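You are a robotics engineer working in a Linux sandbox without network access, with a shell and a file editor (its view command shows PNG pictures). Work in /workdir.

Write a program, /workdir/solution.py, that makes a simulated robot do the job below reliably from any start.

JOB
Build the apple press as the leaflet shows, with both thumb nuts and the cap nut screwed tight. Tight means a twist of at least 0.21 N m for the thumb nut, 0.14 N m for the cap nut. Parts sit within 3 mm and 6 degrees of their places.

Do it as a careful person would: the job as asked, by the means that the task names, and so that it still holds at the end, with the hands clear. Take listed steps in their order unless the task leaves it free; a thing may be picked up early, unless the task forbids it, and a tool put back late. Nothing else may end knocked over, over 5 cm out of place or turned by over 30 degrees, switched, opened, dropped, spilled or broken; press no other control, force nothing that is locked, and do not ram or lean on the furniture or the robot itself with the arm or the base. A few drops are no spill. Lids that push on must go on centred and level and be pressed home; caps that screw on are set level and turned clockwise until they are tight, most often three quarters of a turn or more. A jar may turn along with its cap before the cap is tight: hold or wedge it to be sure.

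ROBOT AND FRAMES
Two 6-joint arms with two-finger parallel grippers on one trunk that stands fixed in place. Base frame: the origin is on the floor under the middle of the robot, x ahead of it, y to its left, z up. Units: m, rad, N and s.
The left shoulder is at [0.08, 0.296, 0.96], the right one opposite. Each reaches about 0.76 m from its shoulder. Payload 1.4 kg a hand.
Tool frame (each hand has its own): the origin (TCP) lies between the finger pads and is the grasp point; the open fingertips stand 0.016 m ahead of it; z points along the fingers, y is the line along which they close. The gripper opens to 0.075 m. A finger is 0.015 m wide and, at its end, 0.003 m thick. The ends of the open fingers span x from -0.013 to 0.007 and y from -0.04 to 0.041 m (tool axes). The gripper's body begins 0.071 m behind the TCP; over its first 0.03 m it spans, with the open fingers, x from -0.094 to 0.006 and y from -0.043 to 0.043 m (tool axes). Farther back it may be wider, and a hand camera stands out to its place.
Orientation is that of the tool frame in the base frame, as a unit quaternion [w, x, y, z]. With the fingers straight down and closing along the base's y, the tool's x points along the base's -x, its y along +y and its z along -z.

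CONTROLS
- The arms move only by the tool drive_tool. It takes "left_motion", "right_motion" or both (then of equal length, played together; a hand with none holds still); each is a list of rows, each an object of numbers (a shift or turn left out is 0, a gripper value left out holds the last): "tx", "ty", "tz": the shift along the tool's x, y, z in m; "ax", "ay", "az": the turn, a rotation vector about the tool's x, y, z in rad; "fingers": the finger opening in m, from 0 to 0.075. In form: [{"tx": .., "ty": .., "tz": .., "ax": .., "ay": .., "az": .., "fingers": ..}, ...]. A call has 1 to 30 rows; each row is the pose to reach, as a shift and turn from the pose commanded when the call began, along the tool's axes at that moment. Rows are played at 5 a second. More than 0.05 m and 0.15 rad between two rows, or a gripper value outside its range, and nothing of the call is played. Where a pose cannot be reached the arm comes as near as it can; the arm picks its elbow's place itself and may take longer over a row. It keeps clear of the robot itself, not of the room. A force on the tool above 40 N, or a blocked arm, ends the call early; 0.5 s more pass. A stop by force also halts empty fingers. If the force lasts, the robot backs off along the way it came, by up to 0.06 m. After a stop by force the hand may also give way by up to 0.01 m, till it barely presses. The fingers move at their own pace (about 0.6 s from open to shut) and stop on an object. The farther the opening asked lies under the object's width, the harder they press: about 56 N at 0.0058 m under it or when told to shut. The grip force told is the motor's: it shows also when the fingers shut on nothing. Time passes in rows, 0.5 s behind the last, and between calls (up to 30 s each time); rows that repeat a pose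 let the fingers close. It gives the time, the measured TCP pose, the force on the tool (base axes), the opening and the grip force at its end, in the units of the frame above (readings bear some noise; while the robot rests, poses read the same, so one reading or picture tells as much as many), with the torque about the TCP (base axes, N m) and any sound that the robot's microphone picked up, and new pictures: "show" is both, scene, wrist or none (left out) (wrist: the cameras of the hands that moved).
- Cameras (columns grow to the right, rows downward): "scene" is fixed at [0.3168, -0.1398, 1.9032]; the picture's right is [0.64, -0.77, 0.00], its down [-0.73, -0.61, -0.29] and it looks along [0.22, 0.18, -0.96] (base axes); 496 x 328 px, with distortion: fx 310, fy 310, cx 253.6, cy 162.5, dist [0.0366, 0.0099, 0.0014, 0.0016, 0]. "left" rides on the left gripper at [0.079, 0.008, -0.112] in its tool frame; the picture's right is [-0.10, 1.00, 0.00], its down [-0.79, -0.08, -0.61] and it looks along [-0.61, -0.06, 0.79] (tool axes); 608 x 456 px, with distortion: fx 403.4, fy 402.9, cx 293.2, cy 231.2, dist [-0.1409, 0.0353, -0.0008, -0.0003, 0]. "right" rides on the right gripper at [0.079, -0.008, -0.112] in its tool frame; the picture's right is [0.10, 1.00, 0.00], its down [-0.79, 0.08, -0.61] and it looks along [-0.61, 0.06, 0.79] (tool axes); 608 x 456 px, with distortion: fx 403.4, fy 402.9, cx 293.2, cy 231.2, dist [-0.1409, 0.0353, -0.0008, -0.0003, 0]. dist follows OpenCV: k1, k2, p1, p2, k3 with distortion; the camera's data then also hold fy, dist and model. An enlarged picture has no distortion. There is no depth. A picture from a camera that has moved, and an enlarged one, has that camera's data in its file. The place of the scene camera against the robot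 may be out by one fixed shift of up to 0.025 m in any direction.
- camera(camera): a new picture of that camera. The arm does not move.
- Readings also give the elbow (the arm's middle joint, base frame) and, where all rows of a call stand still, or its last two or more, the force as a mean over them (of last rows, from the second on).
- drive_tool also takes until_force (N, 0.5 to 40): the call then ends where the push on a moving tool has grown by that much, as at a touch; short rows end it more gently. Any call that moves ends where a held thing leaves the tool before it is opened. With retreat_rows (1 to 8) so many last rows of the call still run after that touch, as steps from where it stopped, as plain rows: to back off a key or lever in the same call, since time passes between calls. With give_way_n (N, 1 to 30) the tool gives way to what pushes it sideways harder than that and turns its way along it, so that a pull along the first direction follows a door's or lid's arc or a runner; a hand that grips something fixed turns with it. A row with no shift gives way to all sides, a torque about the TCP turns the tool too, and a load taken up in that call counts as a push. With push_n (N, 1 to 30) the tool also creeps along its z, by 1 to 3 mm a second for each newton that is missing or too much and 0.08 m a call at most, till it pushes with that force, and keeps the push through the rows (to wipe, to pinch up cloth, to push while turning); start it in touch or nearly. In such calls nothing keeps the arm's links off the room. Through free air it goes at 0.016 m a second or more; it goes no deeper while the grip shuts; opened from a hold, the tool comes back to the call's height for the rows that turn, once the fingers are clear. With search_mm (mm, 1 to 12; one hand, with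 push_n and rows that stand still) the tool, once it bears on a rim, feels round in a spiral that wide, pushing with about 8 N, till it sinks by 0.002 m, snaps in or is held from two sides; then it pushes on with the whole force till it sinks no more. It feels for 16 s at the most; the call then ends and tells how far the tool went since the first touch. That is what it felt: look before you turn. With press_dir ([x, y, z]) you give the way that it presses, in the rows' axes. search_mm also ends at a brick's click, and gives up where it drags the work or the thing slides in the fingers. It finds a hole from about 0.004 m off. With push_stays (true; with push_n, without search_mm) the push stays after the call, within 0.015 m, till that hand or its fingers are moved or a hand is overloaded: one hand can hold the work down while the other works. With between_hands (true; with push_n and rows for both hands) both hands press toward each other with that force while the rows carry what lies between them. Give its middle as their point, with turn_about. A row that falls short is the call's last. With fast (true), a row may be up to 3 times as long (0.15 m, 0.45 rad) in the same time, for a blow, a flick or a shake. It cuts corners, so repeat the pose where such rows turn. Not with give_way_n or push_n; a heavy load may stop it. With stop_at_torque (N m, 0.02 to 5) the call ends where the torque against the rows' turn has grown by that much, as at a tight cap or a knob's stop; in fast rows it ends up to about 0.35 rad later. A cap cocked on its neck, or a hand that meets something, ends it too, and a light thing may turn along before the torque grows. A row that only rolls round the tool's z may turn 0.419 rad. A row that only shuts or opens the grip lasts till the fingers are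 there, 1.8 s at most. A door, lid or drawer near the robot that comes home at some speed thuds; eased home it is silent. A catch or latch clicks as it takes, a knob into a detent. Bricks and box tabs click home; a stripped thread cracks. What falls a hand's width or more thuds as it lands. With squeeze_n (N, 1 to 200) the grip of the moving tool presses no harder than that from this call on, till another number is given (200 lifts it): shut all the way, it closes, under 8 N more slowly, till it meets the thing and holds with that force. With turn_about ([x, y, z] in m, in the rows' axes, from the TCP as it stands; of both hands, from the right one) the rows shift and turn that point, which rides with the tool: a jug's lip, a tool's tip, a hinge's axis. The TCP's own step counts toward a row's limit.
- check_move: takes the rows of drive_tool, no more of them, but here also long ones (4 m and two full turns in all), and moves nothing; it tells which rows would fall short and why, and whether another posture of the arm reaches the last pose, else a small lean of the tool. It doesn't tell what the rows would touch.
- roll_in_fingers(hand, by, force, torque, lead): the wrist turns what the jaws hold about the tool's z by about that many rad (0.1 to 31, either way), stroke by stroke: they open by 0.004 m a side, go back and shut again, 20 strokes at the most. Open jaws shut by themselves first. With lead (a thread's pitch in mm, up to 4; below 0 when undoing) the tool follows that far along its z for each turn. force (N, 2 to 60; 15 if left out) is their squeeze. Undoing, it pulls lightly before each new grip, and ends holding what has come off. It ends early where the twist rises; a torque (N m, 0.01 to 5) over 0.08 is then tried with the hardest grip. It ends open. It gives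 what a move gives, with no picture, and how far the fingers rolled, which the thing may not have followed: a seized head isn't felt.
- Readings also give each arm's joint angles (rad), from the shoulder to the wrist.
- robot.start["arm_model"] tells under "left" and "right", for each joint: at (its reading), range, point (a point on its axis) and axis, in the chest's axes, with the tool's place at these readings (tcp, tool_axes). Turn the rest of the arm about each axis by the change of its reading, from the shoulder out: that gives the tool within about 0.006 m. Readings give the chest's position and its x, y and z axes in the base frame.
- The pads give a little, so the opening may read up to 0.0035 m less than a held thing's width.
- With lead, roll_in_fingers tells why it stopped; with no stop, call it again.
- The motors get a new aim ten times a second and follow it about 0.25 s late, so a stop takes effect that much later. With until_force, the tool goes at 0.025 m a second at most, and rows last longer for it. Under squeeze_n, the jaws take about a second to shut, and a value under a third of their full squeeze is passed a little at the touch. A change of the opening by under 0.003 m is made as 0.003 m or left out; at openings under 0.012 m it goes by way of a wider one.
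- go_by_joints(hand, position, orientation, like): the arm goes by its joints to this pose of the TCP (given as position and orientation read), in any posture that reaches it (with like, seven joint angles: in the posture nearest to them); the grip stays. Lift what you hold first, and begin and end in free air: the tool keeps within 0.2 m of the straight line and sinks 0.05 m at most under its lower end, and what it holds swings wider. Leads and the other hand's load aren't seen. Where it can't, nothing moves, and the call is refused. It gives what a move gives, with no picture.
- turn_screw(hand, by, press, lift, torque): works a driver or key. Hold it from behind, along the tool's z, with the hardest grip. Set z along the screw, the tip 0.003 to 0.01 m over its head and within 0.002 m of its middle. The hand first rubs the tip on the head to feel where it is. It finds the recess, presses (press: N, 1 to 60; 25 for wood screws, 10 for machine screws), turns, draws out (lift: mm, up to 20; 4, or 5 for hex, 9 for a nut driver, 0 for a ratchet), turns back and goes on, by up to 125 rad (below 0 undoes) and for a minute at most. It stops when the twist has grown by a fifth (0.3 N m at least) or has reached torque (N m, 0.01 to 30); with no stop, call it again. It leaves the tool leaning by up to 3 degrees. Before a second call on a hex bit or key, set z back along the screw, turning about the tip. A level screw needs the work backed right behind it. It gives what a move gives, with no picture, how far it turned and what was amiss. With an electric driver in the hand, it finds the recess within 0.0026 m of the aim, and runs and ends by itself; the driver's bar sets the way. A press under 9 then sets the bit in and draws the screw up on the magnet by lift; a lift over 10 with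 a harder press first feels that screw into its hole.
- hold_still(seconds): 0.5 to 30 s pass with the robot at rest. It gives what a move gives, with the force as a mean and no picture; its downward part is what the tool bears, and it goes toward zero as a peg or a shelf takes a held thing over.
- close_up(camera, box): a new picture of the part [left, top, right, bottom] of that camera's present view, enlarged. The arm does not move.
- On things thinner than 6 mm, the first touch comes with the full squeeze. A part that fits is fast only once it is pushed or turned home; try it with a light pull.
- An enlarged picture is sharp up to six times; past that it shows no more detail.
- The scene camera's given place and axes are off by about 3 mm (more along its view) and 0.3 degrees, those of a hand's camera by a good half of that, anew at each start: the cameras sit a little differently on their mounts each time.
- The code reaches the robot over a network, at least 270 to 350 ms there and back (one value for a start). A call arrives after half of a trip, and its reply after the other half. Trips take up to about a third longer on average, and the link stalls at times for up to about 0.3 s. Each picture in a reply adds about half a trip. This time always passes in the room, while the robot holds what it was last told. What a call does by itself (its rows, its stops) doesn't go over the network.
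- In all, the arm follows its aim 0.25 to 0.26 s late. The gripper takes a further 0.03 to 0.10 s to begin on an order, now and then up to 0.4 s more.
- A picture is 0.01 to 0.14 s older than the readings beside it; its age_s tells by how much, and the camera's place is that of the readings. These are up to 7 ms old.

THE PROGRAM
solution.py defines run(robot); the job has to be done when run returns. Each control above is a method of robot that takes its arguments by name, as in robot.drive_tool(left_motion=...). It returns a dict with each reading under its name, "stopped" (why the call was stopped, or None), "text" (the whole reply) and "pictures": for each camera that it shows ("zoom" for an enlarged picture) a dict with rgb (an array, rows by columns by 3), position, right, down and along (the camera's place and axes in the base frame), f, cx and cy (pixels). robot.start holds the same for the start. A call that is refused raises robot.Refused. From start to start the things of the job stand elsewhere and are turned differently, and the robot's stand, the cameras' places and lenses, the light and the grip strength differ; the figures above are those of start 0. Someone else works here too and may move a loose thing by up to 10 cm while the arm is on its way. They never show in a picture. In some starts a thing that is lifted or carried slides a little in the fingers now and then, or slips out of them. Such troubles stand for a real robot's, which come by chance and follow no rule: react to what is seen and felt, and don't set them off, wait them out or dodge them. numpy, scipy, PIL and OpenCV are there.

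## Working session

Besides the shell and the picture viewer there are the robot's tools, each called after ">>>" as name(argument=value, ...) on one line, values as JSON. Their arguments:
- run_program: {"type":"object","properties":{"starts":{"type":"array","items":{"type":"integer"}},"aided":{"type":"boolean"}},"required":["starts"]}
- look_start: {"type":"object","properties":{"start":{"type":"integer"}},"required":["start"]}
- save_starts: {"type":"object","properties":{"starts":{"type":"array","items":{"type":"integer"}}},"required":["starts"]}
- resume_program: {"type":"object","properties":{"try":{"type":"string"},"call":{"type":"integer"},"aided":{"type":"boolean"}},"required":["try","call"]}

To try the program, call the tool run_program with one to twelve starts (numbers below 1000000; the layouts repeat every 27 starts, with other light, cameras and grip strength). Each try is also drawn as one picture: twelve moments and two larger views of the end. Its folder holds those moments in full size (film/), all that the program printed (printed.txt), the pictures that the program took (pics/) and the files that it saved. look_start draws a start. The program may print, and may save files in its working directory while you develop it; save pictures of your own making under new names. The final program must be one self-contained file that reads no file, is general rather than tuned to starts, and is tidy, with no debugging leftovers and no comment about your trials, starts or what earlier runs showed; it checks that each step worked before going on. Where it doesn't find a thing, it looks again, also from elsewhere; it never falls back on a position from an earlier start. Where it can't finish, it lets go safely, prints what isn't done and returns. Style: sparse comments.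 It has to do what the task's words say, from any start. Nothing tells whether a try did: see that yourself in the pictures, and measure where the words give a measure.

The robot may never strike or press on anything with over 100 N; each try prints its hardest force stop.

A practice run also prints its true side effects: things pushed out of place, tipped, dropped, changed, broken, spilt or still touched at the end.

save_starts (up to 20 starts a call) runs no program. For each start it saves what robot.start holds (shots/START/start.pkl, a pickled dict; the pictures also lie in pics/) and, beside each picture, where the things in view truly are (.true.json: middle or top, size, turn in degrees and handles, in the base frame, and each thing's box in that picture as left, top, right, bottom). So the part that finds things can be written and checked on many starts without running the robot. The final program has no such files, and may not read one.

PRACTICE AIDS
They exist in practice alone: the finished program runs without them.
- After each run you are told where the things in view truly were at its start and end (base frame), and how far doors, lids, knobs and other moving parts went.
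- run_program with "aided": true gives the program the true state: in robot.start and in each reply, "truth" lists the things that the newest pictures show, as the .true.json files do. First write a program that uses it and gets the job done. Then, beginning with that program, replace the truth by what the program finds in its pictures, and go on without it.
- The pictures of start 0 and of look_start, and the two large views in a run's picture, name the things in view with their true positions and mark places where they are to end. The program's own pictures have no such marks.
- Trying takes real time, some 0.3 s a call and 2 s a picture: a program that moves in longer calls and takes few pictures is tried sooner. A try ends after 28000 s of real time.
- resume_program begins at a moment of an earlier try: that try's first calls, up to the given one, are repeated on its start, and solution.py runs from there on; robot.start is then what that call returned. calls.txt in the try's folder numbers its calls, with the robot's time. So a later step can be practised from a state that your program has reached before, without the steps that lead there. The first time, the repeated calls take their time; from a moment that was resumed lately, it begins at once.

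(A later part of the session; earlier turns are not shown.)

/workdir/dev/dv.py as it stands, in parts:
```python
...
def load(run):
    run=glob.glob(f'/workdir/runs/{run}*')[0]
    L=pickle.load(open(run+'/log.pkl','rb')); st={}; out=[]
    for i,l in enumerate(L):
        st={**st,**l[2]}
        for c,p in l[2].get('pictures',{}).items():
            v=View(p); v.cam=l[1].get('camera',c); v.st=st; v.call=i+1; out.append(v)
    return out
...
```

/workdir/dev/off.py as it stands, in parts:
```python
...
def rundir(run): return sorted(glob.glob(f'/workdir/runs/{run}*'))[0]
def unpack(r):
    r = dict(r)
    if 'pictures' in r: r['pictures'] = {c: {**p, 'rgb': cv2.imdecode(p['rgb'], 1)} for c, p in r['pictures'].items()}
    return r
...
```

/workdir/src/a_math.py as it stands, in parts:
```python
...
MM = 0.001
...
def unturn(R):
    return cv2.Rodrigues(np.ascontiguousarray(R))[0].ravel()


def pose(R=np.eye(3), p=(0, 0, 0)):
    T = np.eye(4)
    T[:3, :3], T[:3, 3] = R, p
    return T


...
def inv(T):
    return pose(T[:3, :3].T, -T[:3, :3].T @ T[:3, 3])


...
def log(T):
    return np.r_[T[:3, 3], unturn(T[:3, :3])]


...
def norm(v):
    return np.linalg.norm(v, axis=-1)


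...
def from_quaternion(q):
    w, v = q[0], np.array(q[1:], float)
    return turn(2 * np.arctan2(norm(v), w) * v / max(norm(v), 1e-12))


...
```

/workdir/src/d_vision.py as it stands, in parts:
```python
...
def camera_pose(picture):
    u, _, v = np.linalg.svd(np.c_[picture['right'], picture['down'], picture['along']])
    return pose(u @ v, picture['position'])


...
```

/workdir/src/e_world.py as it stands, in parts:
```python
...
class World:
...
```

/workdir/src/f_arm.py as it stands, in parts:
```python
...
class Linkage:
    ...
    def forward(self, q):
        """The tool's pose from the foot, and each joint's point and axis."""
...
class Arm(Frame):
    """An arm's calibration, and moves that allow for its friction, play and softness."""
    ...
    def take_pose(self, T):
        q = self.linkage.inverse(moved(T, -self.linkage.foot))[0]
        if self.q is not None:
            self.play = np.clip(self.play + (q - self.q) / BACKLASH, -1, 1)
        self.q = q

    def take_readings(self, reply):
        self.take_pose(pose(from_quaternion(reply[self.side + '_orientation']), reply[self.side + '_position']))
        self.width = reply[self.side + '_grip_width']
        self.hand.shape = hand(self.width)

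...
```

```bash
cd /workdir; cat > tmp/a9.py <<'E'
exec(open('/workdir/dev/off.py').read())
f = lambda v: ' '.join(f'{x:4.0f}' for x in v * 1e3)
for run in ('024_start3', '024_start0'):
    L, M = pickle.load(open(rundir(run) + '/log.pkl', 'rb'))
    class Rb: start = unpack(L[0][2])
    arms = {s: Arm(World(), Rb, s) for s in ('left', 'right')}
    for m in M:
        n, side = m['n'], m['side']; arm = arms[side]; later = None
        for i in range(n + 1, min(n + 4, len(L))):
            name, kw, r, _ = L[i]
            if side + '_motion' in kw or name == 'go_by_joints': break
            if name == 'drive_tool': arm.take_readings(r); later = arm.q.copy()
            elif kw.get('camera') == side: arm.take_pose(camera_pose(list(r['pictures'].values())[0]) @ inv(arm.mount)); later = arm.q.copy()
        if later is not None:
            d = later - m['q']; dp = norm(arm.linkage.forward(later)[0][:3, 3] - arm.linkage.forward(m['q'])[0][:3, 3]) / MM
            rows = len(L[n][1][side + '_motion']); dt = L[n][2]['time_s'] - max(x[2].get('time_s', 0) for x in L[:n])
            if dp > 0.7: print(run[-1], n, side[0], 'rows', rows, f'extra {dt - rows * 0.2:.1f}', f'dp {dp:.1f}', '| later', f(d), '| max step', f(np.abs(np.diff(m['path'], axis=0)).max(0)), '| q2', round(m['q'][2], 2))
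print(L[110][2]['text'][:900])
E
python tmp/a9.py
```

```text
3 3 l rows 11 extra 3.4 dp 0.8 | later   -0    1   -4    2   -1    1 | max step   48   46   36   81    1   23 | q2 1.29
3 5 l rows 11 extra 2.1 dp 1.1 | later   -1   -4    4   -0   -1   -1 | max step   10   16   15   46   11  125 | q2 1.38
3 7 l rows 18 extra 1.9 dp 1.6 | later    2   -1   -1    1   -1    3 | max step    2   24   50   39    0  118 | q2 0.68
3 12 l rows 9 extra 4.9 dp 0.8 | later   -1    1   -4    3   -1   -1 | max step    9   78   66   73    1    2 | q2 1.27
3 15 l rows 11 extra 3.4 dp 0.8 | later   -2    1    1    2   -2   -0 | max step   56  108   99   38    1    4 | q2 1.89
3 18 r rows 12 extra 1.9 dp 0.9 | later   -0    4   -8    4   -1    0 | max step   10   12   13   43   15  110 | q2 1.32
3 20 r rows 18 extra 1.9 dp 1.3 | later    2  -13   25  -13    2    5 | max step    3   25   53   41    1  118 | q2 0.56
3 43 l rows 7 extra 0.8 dp 1.6 | later   -0   -3    1   -3   -1   -1 | max step    0   26   18   43    0    0 | q2 1.7
3 51 r rows 8 extra 0.8 dp 1.1 | later    0   -2    0   -1    1    0 | max step    0   19    9   28    0    0 | q2 0.94
3 53 r rows 21 extra 1.3 dp 1.3 | later   -0    0    3   -1    1    0 | max step   77   55  127  141   41   54 | q2 1.6
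3 67 r rows 7 extra 0.9 dp 2.5 | later    1   -2   -4    1   -1   -0 | max step    0   17   11   28    0    0 | q2 1.61
3 70 l rows 24 extra 3.3 dp 1.7 | later    2   -5    4   -2   -1    4 | max step   68  124   86   82   80  142 | q2 1.33
3 72 l rows 6 extra 1.6 dp 1.6 | later    1   -2   -1    5   -2   -1 | max step    1    7    5   13    2    7 | q2 1.34
3 76 l rows 7 extra 0.8 dp 1.6 | later    1   -2   -2   -0    0    3 | max step    0   12   26   39    0    0 | q2 1.34
3 77 r rows 21 extra 1.4 dp 1.4 | later    4   -2    3    1    0    2 | max step   89   70  115  143    6    4 | q2 1.93
3 78 l rows 22 extra 1.7 dp 1.7 | later    1    4  -10    5   -1    2 | max step   53  113   62   54   60  146 | q2 0.97
3 82 l rows 7 extra 2.4 dp 1.4 | later    1   -1   -1    3   -2    1 | max step    1   10   32   18    9    2 | q2 1.05
3 85 l rows 7 extra 2.2 dp 1.6 | later    2   -3    0    1   -0    0 | max step    1    0   11   11    0    0 | q2 1.1
3 88 l rows 7 extra 2.3 dp 1.3 | later    0   -2   -2    3   -1    2 | max step    0    1   13   12    0    0 | q2 1.18
3 92 l rows 6 extra 0.9 dp 1.2 | later    1   -2   -1    2   -0    2 | max step    0    0   18   18    0    0 | q2 1.02
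3 95 l rows 6 extra 2.4 dp 1.2 | later    1   -2   -0    1    0    1 | max step    1    1    6    7    0    0 | q2 1.06
3 98 l rows 6 extra 2.2 dp 1.2 | later    0   -1   -2    3   -1    4 | max step    1    1    7    7    0    0 | q2 1.07
3 102 l rows 6 extra 0.9 dp 1.1 | later    1   -3    2   -0    2    3 | max step    2    1   20   19    2    1 | q2 1.04
3 105 l rows 5 extra 2.3 dp 1.4 | later    1   -2    0   -0    0    2 | max step    1    4    4    1    0    0 | q2 1.03
3 112 l rows 8 extra 0.8 dp 1.7 | later    1   -1   -3    4   -1    2 | max step    0    6   31   35    0    0 | q2 1.04
3 115 l rows 18 extra 3.3 dp 1.5 | later   -0   -6    0    5    0    1 | max step   71   78  133  144    4    9 | q2 2.31
3 117 l rows 6 extra 1.7 dp 1.1 | later   -1   -5    3    1   -1    1 | max step    1   10   11   19    3    2 | q2 2.34
3 122 l rows 27 extra 1.8 dp 1.7 | later    1   -4    3    0   -1    2 | max step   35  107  116  151   67   87 | q2 0.51
3 126 l rows 7 extra 2.6 dp 1.5 | later    1   -2    0    3   -0   -0 | max step    1    9   24   35    3    2 | q2 0.6
3 129 l rows 5 extra 2.4 dp 1.6 | later    1  -14   23  -11    0    4 | max step    0   45   88   44    0    0 | q2 0.41
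3 136 l rows 9 extra 0.9 dp 1.7 | later    1   -5    3    1   -1    1 | max step    0    5   36   35    0    0 | q2 0.61
3 139 l rows 22 extra 3.2 dp 1.1 | later    1   -4    0    3    1    0 | max step   12   80  112  142   77   88 | q2 2.18
3 143 l rows 7 extra 0.8 dp 1.1 | later   -1    0   -3    0   -3   -2 | max step    0   30   18   48    0    0 | q2 2.19
3 145 l rows 21 extra 1.9 dp 0.7 | later    0   -2    1    2    1    2 | max step  100  101  130  146   72   80 | q2 1.25
3 149 l rows 6 extra 2.5 dp 2.3 | later    1   -3   -0   -4    2    2 | max step    4   10    1   14    3    4 | q2 1.26
3 152 l rows 5 extra 2.3 dp 1.2 | later    1   -1   -2    5    1    1 | max step    3    1    6    7    0    0 | q2 1.27
3 159 l rows 8 extra 0.8 dp 1.4 | later    1   -2   -3    6    2    1 | max step    0   10   24   33    0    0 | q2 1.23
3 162 l rows 18 extra 2.8 dp 1.1 | later    0   -4    1    1    1    1 | max step  109  126   95  107   76   87 | q2 1.87
3 164 l rows 6 extra 1.5 dp 1.0 | later   -0   -3   -1    4   -1    1 | max step    0    8   12   15    2    1 | q2 1.91
3 169 l rows 13 extra 1.3 dp 1.3 | later    1    1   -4    3   -3   -0 | max step   62   82  137  143   30   47 | q2 1.03
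3 173 l rows 6 extra 2.5 dp 1.2 | later    1   -3    2   -0    1    1 | max step    0    2   23   20    2    1 | q2 1.09
3 176 l rows 6 extra 2.4 dp 1.2 | later    1   -1   -1    3   -2    1 | max step    1    2    6    8    0    0 | q2 1.13
3 183 l rows 8 extra 0.9 dp 1.5 | later    1   -2   -2    3   -1    1 | max step    0    6   31   35    0    0 | q2 1.07
3 186 l rows 17 extra 3.2 dp 1.0 | later   -0    0   -4    4   -1   -1 | max step   18  101  105  137   47   86 | q2 1.97
3 190 l rows 7 extra 0.8 dp 1.0 | later    0   -1   -2    1    1   -0 | max step    0   20   24   45    0    0 | q2 1.97
3 192 l rows 12 extra 1.2 dp 1.6 | later    2    3   -9    6    0    2 | max step   52   84  139   87   27   57 | q2 1.03
3 196 l rows 6 extra 2.5 dp 1.4 | later    1   -0   -4    3   -0    2 | max step    0   15    6    7    3    1 | q2 0.99
3 199 l rows 6 extra 2.3 dp 1.2 | later    1    1   -6    4   -1    1 | max step    1    3   15   12    0    0 | q2 1.05
3 206 l rows 9 extra 0.9 dp 1.3 | later    1    3  -10   11   -0    1 | max step    0    3   28   29    0    0 | q2 0.98
3 209 l rows 18 extra 3.6 dp 1.2 | later   -1   -5    0    3   -1    0 | max step  107  145  147  147   11    3 | q2 2.46
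3 211 l rows 6 extra 1.7 dp 1.1 | later   -1   -4   -2    7   -1   -1 | max step    4   13   11   22    6    1 | q2 2.49
3 215 l rows 8 extra 0.9 dp 1.7 | later   -1   -1   -4    2   -1   -0 | max step    0   28   16   43    0    0 | q2 2.47
3 216 r rows 14 extra 4.1 dp 1.0 | later   -0    1   -3    0    0   -0 | max step   97    6   65  124    4    7 | q2 1.91
3 217 l rows 23 extra 6.1 dp 1.1 | later   -1   -2    4   -1   -0   -1 | max step  135   96  130  148  101   99 | q2 1.74
3 221 l rows 6 extra 2.5 dp 1.3 | later    0   -3   -0    3   -0   -2 | max step    4   14    3   12    6    7 | q2 1.74
3 224 l rows 6 extra 2.5 dp 1.0 | later   -1   -3    1    2   -1   -1 | max step    2    4    4    8    0    0 | q2 1.74
3 231 l rows 8 extra 0.8 dp 1.4 | later   -0   -2   -3    6   -1    2 | max step    0   16   20   34    0    0 | q2 1.72
3 234 l rows 13 extra 2.7 dp 1.0 | later   -0   -2   -2    3   -1   -0 | max step   94  125  102   95   81   67 | q2 2.02
3 239 l rows 19 extra 1.4 dp 1.9 | later    3    0   -3    2   -1    2 | max step   29   42   94   90   32   81 | q2 1.06
3 242 l rows 6 extra 2.7 dp 2.1 | later    3   -1   -0    2   -1    4 | max step    6    1   16   16    4    7 | q2 1.11
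3 245 l rows 5 extra 2.4 dp 1.7 | later    3    1   -3    5   -1    1 | max step    2    4    2    5    0    0 | q2 1.11
3 248 l rows 6 extra 2.2 dp 1.7 | later    2   -3    1    0   -2    4 | max step    1    1    7    8    0    0 | q2 1.12
3 252 l rows 6 extra 0.9 dp 1.9 | later    3   -3    2    0   -0    4 | max step    1    2   15   16    0    3 | q2 1.1
3 255 l rows 5 extra 2.3 dp 2.0 | later    3   -1   -2    3    1    5 | max step    1    2    4    6    0    0 | q2 1.11
3 258 l rows 6 extra 2.2 dp 1.7 | later    2    2   -7    6   -2    2 | max step    1    2    5    7    0    0 | q2 1.13
3 262 l rows 6 extra 0.9 dp 1.9 | later    3   -1   -2    2   -1    4 | max step    2    0   19   20    0    4 | q2 1.1
3 265 l rows 6 extra 2.3 dp 1.7 | later    2   -2   -0    0   -1    4 | max step    1    1   10   10    0    0 | q2 1.14
3 268 l rows 6 extra 2.3 dp 1.7 | later    2   -2   -0    0   -4    2 | max step    1    2    5    7    0    0 | q2 1.15
3 272 l rows 6 extra 0.9 dp 2.0 | later    3   -2    0    2   -2    4 | max step    2    2   19   19    0    2 | q2 1.09
3 275 l rows 6 extra 2.5 dp 1.7 | later    3   -1   -1    0   -1    4 | max step    1    2    7    8    0    0 | q2 1.12
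3 278 l rows 5 extra 2.1 dp 1.6 | later    2   -2    0   -2   -1    5 | max step    1    6    0    6    0    0 | q2 1.12
3 282 l rows 6 extra 0.9 dp 1.7 | later    3   -3    1    1    0    3 | max step    2    1   21   19    0    2 | q2 1.1
3 285 l rows 6 extra 2.4 dp 2.0 | later    4   -3    1   -1   -0    5 | max step    1    3    4    7    0    0 | q2 1.12
3 292 l rows 8 extra 0.9 dp 1.8 | later    3   -2   -0    1   -0    3 | max step    0    4   33   36    0    0 | q2 1.07
3 295 l rows 19 extra 3.1 dp 1.0 | later   -1   -1   -2    3   -1   -1 | max step   44   49  119  132   29   74 | q2 2.04
3 299 l rows 7 extra 0.9 dp 1.1 | later    0    1   -5    4    0    0 | max step    0   21   25   46    0    0 | q2 2.04
3 301 l rows 15 extra 1.4 dp 1.3 | later   -1   -3    2    1    1   -1 | max step   61   64  121  128   44  143 | q2 1.0
3 305 l rows 7 extra 2.4 dp 1.0 | later   -1   -1   -2    3    1   -1 | max step    4   29   27    2    2    8 | q2 0.93
3 308 l rows 6 extra 2.4 dp 0.9 | later   -0   -2    0    3   -1    1 | max step    1    5    2    3    0    0 | q2 0.93
3 311 l rows 5 extra 2.2 dp 0.8 | later   -1   -5    7   -4   -0   -2 | max step    0    7    3    4    0    0 | q2 0.92
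3 315 l rows 6 extra 0.8 dp 1.1 | later   -0   -2    1    2    2    0 | max step    2    0   18   14    1    4 | q2 0.95
3 318 l rows 6 extra 2.4 dp 1.1 | later   -0   -4    4    1    1   -0 | max step    1    2    7   10    0    0 | q2 0.97
3 321 l rows 5 extra 2.3 dp 0.9 | later   -0   -3    3   -1    1   -1 | max step    1    3    4    7    0    0 | q2 0.98
3 325 l rows 6 extra 0.9 dp 1.0 | later    0   -1   -1    4    1    2 | max step    2    2   21   18    1    3 | q2 0.94
3 328 l rows 6 extra 2.4 dp 1.2 | later   -1   -3    3    1   -2   -2 | max step    1    1   12   11    0    0 | q2 0.98
3 331 l rows 7 extra 2.2 dp 1.4 | later   -1   -5    6   -1   -1   -3 | max step    0    1   12   10    0    0 | q2 1.04
3 335 l rows 5 extra 0.9 dp 1.2 | later   -1   -5    7   -2    1    0 | max step    2    2   20   18    1    2 | q2 0.95
3 338 l rows 5 extra 2.3 dp 1.0 | later   -0   -5    7   -3    0   -1 | max step    2    5    3    2    0    0 | q2 0.92
3 341 l rows 5 extra 2.3 dp 1.3 | later   -1   -5    5   -1   -0   -2 | max step    1    5   18   13    0    0 | q2 0.96
3 345 l rows 6 extra 0.9 dp 1.1 | later   -1   -2   -0    3   -0   -1 | max step    2    0   18   14    1    3 | q2 0.95
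3 348 l rows 6 extra 2.4 dp 1.2 | later   -1   -5    5   -1   -1   -1 | max step    1    0   11   11    0    0 | q2 1.0
3 355 l rows 9 extra 0.9 dp 1.2 | later   -1   -5    5   -1    0   -1 | max step    0    1   30   30    0    0 | q2 0.92
0 3 l rows 10 extra 3.4 dp 0.7 | later   -1   -1    3   -4   -0   -1 | max step   62   61   98   25    0   29 | q2 1.11
0 5 l rows 12 extra 2.1 dp 0.7 | later   -1    1    1   -4   -3    0 | max step   12   21   76   95   13  115 | q2 1.68
0 7 l rows 19 extra 2.0 dp 1.1 | later   -2   -3    5   -4    0   -3 | max step    2   36   71   56    1  110 | q2 0.62
0 12 l rows 11 extra 4.8 dp 2.4 | later   -0    3  -11    2   -1   -1 | max step    6  107  143   12    1    1 | q2 0.71
0 16 r rows 15 extra 1.0 dp 0.9 | later   -0    2   -6    3   -1   -2 | max step  104   42   69   13    0   44 | q2 1.02
0 20 r rows 18 extra 1.9 dp 1.3 | later   -2    5  -11    5   -3   -1 | max step    2   20   40   34    2  117 | q2 0.97
0 44 l rows 7 extra 0.8 dp 2.2 | later    0   -1   -6    4    0    2 | max step    0   28   18   46    0    0 | q2 1.83
0 50 r rows 8 extra 0.8 dp 1.4 | later    0    2   -7    4   -0    0 | max step    0   15   17   32    0    0 | q2 0.79
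0 51 l rows 16 extra 1.3 dp 1.6 | later   -1   -0    1    5    1    1 | max step  103   73    9   87   31   67 | q2 1.92
0 52 r rows 21 extra 4.5 dp 0.9 | later   -0    5   -7    6   -1    1 | max step   65   56  111  132   21   32 | q2 1.22
0 56 r rows 6 extra 2.5 dp 0.9 | later   -0    5  -10    7    1    1 | max step    2    1   11   17    2    4 | q2 1.25
0 59 r rows 6 extra 2.3 dp 1.0 | later   -1    4  -10    8   -2    0 | max step    2    1    7    8    0    0 | q2 1.27
0 66 r rows 7 extra 0.8 dp 2.4 | later   -1   -2   -4    2   -1    1 | max step    0   12   16   28    0    0 | q2 1.24
0 69 l rows 27 extra 3.1 dp 1.3 | later    1    4   -6    1    0    1 | max step   10   24   85   98   61  127 | q2 1.38
0 73 l rows 7 extra 0.8 dp 1.1 | later    1    0   -3    1    2   -1 | max step    0   12   28   40    0    0 | q2 1.4
0 74 r rows 22 extra 1.4 dp 0.9 | later    1   -1   -2   -2    1    1 | max step   93   88   88   95    3    5 | q2 1.89
0 89 l rows 6 extra 0.8 dp 0.7 | later   -1    2   -2    0    1   -2 | max step    3    2   20   20    2    3 | q2 0.79
0 92 l rows 5 extra 2.2 dp 0.8 | later   -1    1   -1    2   -2   -3 | max step    1    1   11    9    0    0 | q2 0.82
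0 102 l rows 18 extra 3.3 dp 0.9 | later   -0    4   -3   -1   -1   -1 | max step   69  146  148  148    4   12 | q2 2.37
0 104 l rows 6 extra 1.6 dp 1.2 | later   -0    6   -2   -4   -1   -0 | max step    3   12    9   18    4    1 | q2 2.39
0 109 l rows 26 extra 2.0 dp 11.8 | later    0   34  -34   14   22   -5 | max step   25  116  115  147   68  100 | q2 0.55
0 110 r rows 11 extra 0.6 dp 4.2 | later    1    3   -4   19  -17  -17 | max step   63   85  130  100  101  141 | q2 1.45
0 113 l rows 9 extra 2.5 dp 3.0 | later   -1    6   -3    4   -1   -3 | max step    2   12   37   26   11    3 | q2 0.68
0 116 l rows 5 extra 2.4 dp 1.4 | later   -2   10  -18   13   -1   -6 | max step    1    1    9   10    0    0 | q2 0.73
time_s: 232.0
left_position: [0.5824, 0.0297, 0.9297]
left_orientation: [0.362, 0.639, 0.598, -0.321]
left_contact_force: [-12.4, 3.2, -2.7]
left_wrist_torque: [-0.1, -0.05, -0.01]
left_grip_width: 0.013
left_grasp_force: 55.7
left_joint angles: [0.288, 1.107, 0.0, 0.531, 1.045, 0.634, -1.114]
left_elbow: [0.305, 0.2269, 1.0778]
right_position: [0.4076, 0.0534, 0.9101]
right_orientation: [0.372, 0.027, 0.928, -0.009]
right_contact_force: [-4.7, -9.9, -1.6]
right_wrist_torque: [0.09, -0.01, 0.09]
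right_grip_width: 0.0285
right_grasp_force: 0.1
right_joint angles: [0.934, 0.579, 0.0, 1.45, 0.628, 2.185, 0.834]
right_elbow: [0.1579, -0.1681, 1.181]
right hand out of reach, approached as far as the arm can: row 8 (row 8: the arm would meet the other arm; short by 0.006 m and 0.017 rad)
right joints allow a turn about the tool's z of: [1.047, 0.0]
chest position: [0.0, 0.0, 0.9602]
chest axes
```

```bash
cd /workdir; cat > tmp/a10.py <<'E'
exec(open('/workdir/dev/off.py').read())
np.set_printoptions(precision=5)
for run in ('024_start3', '024_start0'):
    L, M = pickle.load(open(rundir(run) + '/log.pkl', 'rb'))
    class Rb: start = unpack(L[0][2])
    arms = {s: Arm(World(), Rb, s) for s in ('left', 'right')}
    for side, arm in arms.items():
        E = []; last = None
        for i, (name, kw, r, _) in enumerate(L):
            if side + '_position' in r: last = pose(from_quaternion(r[side + '_orientation']), r[side + '_position']); moved_ = side + '_motion' in kw
            if name in ('camera', 'close_up') and kw['camera'] == side:
                p = list(r['pictures'].values())[0]
                E.append(np.r_[name == 'camera', moved_, log(inv(last) @ camera_pose(p) @ inv(arm.mount)) * 1e3])
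        E = np.array(E)
        for nm in (0, 1):
            for mv in (0, 1):
                e = E[(E[:, 0] == nm) & (E[:, 1] == mv), 2:]
                if len(e): print(run, side, ('close_up', 'camera')[nm], ('other moved', 'moved')[mv], len(e), 'mean', e.mean(0).round(1), 'sd', e.std(0).round(1))
        s = Rb.start; print('  start', (log(inv(pose(from_quaternion(s[side + '_orientation']), s[side + '_position'])) @ arm.linkage.start) * 1e3).round(1), s['pictures'][side]['position'], s['arm_model'][side]['tcp'], arm.mount[:3, 3])
print([l for l in L[109][2]['text'].split('\n') if 'reach' in l or 'force' in l]); print(list(L[111][2].keys()), L[111][2]['text'][:600]); print({k: v for k, v in p.items() if k != 'rgb'})
E
python tmp/a10.py
```

```text
024_start3 left close_up other moved 10 mean [-0.6 -0.4 -0.7  0.  -0.1 -0.6] sd [0.3 0.5 0.2 0.9 0.8 0.5]
024_start3 left close_up moved 70 mean [-0.8 -0.3 -0.6  0.5 -0.6 -0.5] sd [0.5 0.7 0.3 1.2 1.2 1.1]
024_start3 left camera moved 8 mean [-0.4 -0.  -0.6  0.9  0.1 -0.5] sd [0.3 0.4 0.2 0.6 0.9 0.6]
  start [ 0.1  0.2 -0.2  1.3  0.9 -1.4] [0.2254 0.2594 1.143 ] [0.3063, 0.2516, 0.0712] [ 0.08014  0.00763 -0.11215]
024_start3 right close_up other moved 56 mean [-0.   0.1  0.1  0.4 -0.  -0.2] sd [0.3 0.1 0.2 0.8 0.9 0.7]
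024_start3 right close_up moved 19 mean [ 0.1  0.2 -0.   0.6 -0.  -0.2] sd [0.2 0.2 0.2 0.8 1.2 1.2]
024_start3 right camera moved 5 mean [ 0.   0.2  0.   0.5 -0.5 -0.8] sd [0.6 0.3 0.2 0.6 0.6 1.3]
  start [ 0.1  0.2 -0.3 -1.4 -0.6 -0.3] [ 0.2138 -0.4229  1.1084] [0.2899, -0.4154, 0.0337] [ 0.07845 -0.00888 -0.11281]
024_start0 left close_up other moved 5 mean [0.7 0.6 0.  0.2 0.9 1. ] sd [0.1 0.1 0.1 1.1 0.7 0.6]
024_start0 left close_up moved 14 mean [0.4 0.2 0.2 0.8 0.1 0.1] sd [1.  0.5 0.5 1.1 2.1 1.9]
024_start0 left camera moved 8 mean [-0.2  0.   0.1  0.6 -0.9 -0. ] sd [0.7 0.4 0.5 1.4 2.5 1.5]
  start [ 0.   0.  -0.  -0.1 -1.1 -0.8] [0.2314 0.2547 1.1089] [0.3104, 0.2475, 0.0369] [ 0.07821  0.00801 -0.11229]
024_start0 right close_up other moved 9 mean [-0.8 -0.2 -0.1  2.   0.5  0.6] sd [0.2 0.3 0.2 0.8 1.  0.3]
024_start0 right close_up moved 15 mean [-0.3 -0.4 -0.3  1.5  1.1  1.1] sd [0.4 0.8 0.2 4.6 0.8 2.3]
024_start0 right camera moved 5 mean [-0.5 -0.2 -0.4  0.4  0.4  0.3] sd [0.4 0.1 0.1 1.2 1.  1. ]
  start [ 0.1 -0.1 -0.2  0.1  0.   0.2] [ 0.2114 -0.4233  1.1097] [0.2893, -0.4168, 0.0355] [ 0.07964 -0.00686 -0.11277]
['left_contact_force: [-14.8, 4.2, 0.0]', 'left_mean force: [-12.65, 4.29, 1.8]', 'left_grasp_force: 55.6', 'right_contact_force: [-0.3, -1.0, 2.3]', 'right_mean force: [-0.64, -0.83, 1.62]', 'right_grasp_force: 0.0']
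['stopped', 'text', '1.56 times; it has an f, cx and cy of its own', 'truth', 'pictures'] 1.56 times; it has an f, cx and cy of its own
{'position': array([0.2731, 0.0513, 0.936 ]), 'right': array([ 0.0137,  0.9965, -0.0821]), 'down': array([0.1547, 0.079 , 0.9848]), 'along': array([ 0.9878, -0.0262, -0.1532]), 'f': 783.3, 'cx': 329.5, 'cy': 350.9, 'age_s': 0.112}
```

```bash
cd /workdir; cat > tmp/a11.py <<'E'
exec(open('/workdir/dev/off.py').read())
np.set_printoptions(precision=2)
for run in ('024_start3', '024_start0', '020_start9'):
    L, M = pickle.load(open(rundir(run) + '/log.pkl', 'rb'))
    class Rb: start = unpack(L[0][2])
    arms = {s: Arm(World(), Rb, s) for s in ('left', 'right')}
    for side, arm in arms.items():
        A, b, br, info = [], [], [], []
        for i, (name, kw, r, _) in enumerate(L):
            if side + '_position' in r: last = pose(from_quaternion(r[side + '_orientation']), r[side + '_position']); moved_ = side + '_motion' in kw
            if name == 'start' or name in ('camera', 'close_up') and kw['camera'] == side:
                p = r['pictures'][side] if name == 'start' else list(r['pictures'].values())[0]; C = camera_pose(p); P = last @ arm.mount
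                A.append(np.c_[last[:3, :3], np.eye(3)]); b.append((C @ inv(arm.mount) - last)[:3, 3] / MM); br.append(unturn(C[:3, :3] @ P[:3, :3].T) * 1e3); info.append((i, moved_))
        if len(A) < 10: continue
        A = np.array(A); b = np.array(b); br = np.array(br); ok = norm(b) < 2.6
        for nm, y in (('pos', b), ('rot', br)):
            c = np.linalg.lstsq(A[ok].reshape(-1, 6), y[ok].ravel(), rcond=None)[0]; e = y - A @ c
            print(run, side, nm, ok.sum(), 'raw rms', np.sqrt((y[ok] ** 2).mean(0)), 'tool', c[:3], 'base', c[3:], 'left', e[ok].std(0))
E
python tmp/a11.py
```

```text
024_start3 left pos 89 raw rms [0.62 0.71 0.96] tool [-1.28  0.08 -0.26] base [-1.08 -0.07  0.03] left [0.21 0.23 0.22]
024_start3 left rot 89 raw rms [1.33 1.29 0.94] tool [ 0.42 -1.01  0.24] base [-0.26  1.01  0.55] left [0.98 1.11 0.93]
024_start3 right pos 81 raw rms [0.33 0.24 0.17] tool [0.62 1.04 0.69] base [ 0.43 -0.87  0.84] left [0.16 0.14 0.15]
024_start3 right rot 81 raw rms [0.97 0.84 0.94] tool [ 0.32 -0.28 -0.3 ] base [-0.12  0.19 -0.16] left [0.89 0.81 0.9 ]
024_start0 left pos 27 raw rms [0.64 0.46 0.63] tool [ 0.76 -0.41 -0.14] base [1.12 0.22 0.11] left [0.39 0.14 0.52]
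024_start0 left rot 27 raw rms [1.08 2.2  1.52] tool [ 1.23  0.6  -1.05] base [ 1.01 -1.7  -0.66] left [0.76 2.07 1.28]
024_start0 right pos 29 raw rms [0.35 0.43 0.56] tool [-0.5  -0.99  0.61] base [-0.72  0.69  0.8 ] left [0.13 0.16 0.17]
024_start0 right rot 29 raw rms [1.18 1.18 1.52] tool [ 0.81  2.44 -1.79] base [ 1.68 -1.29 -2.18] left [0.8  0.75 1.02]
```

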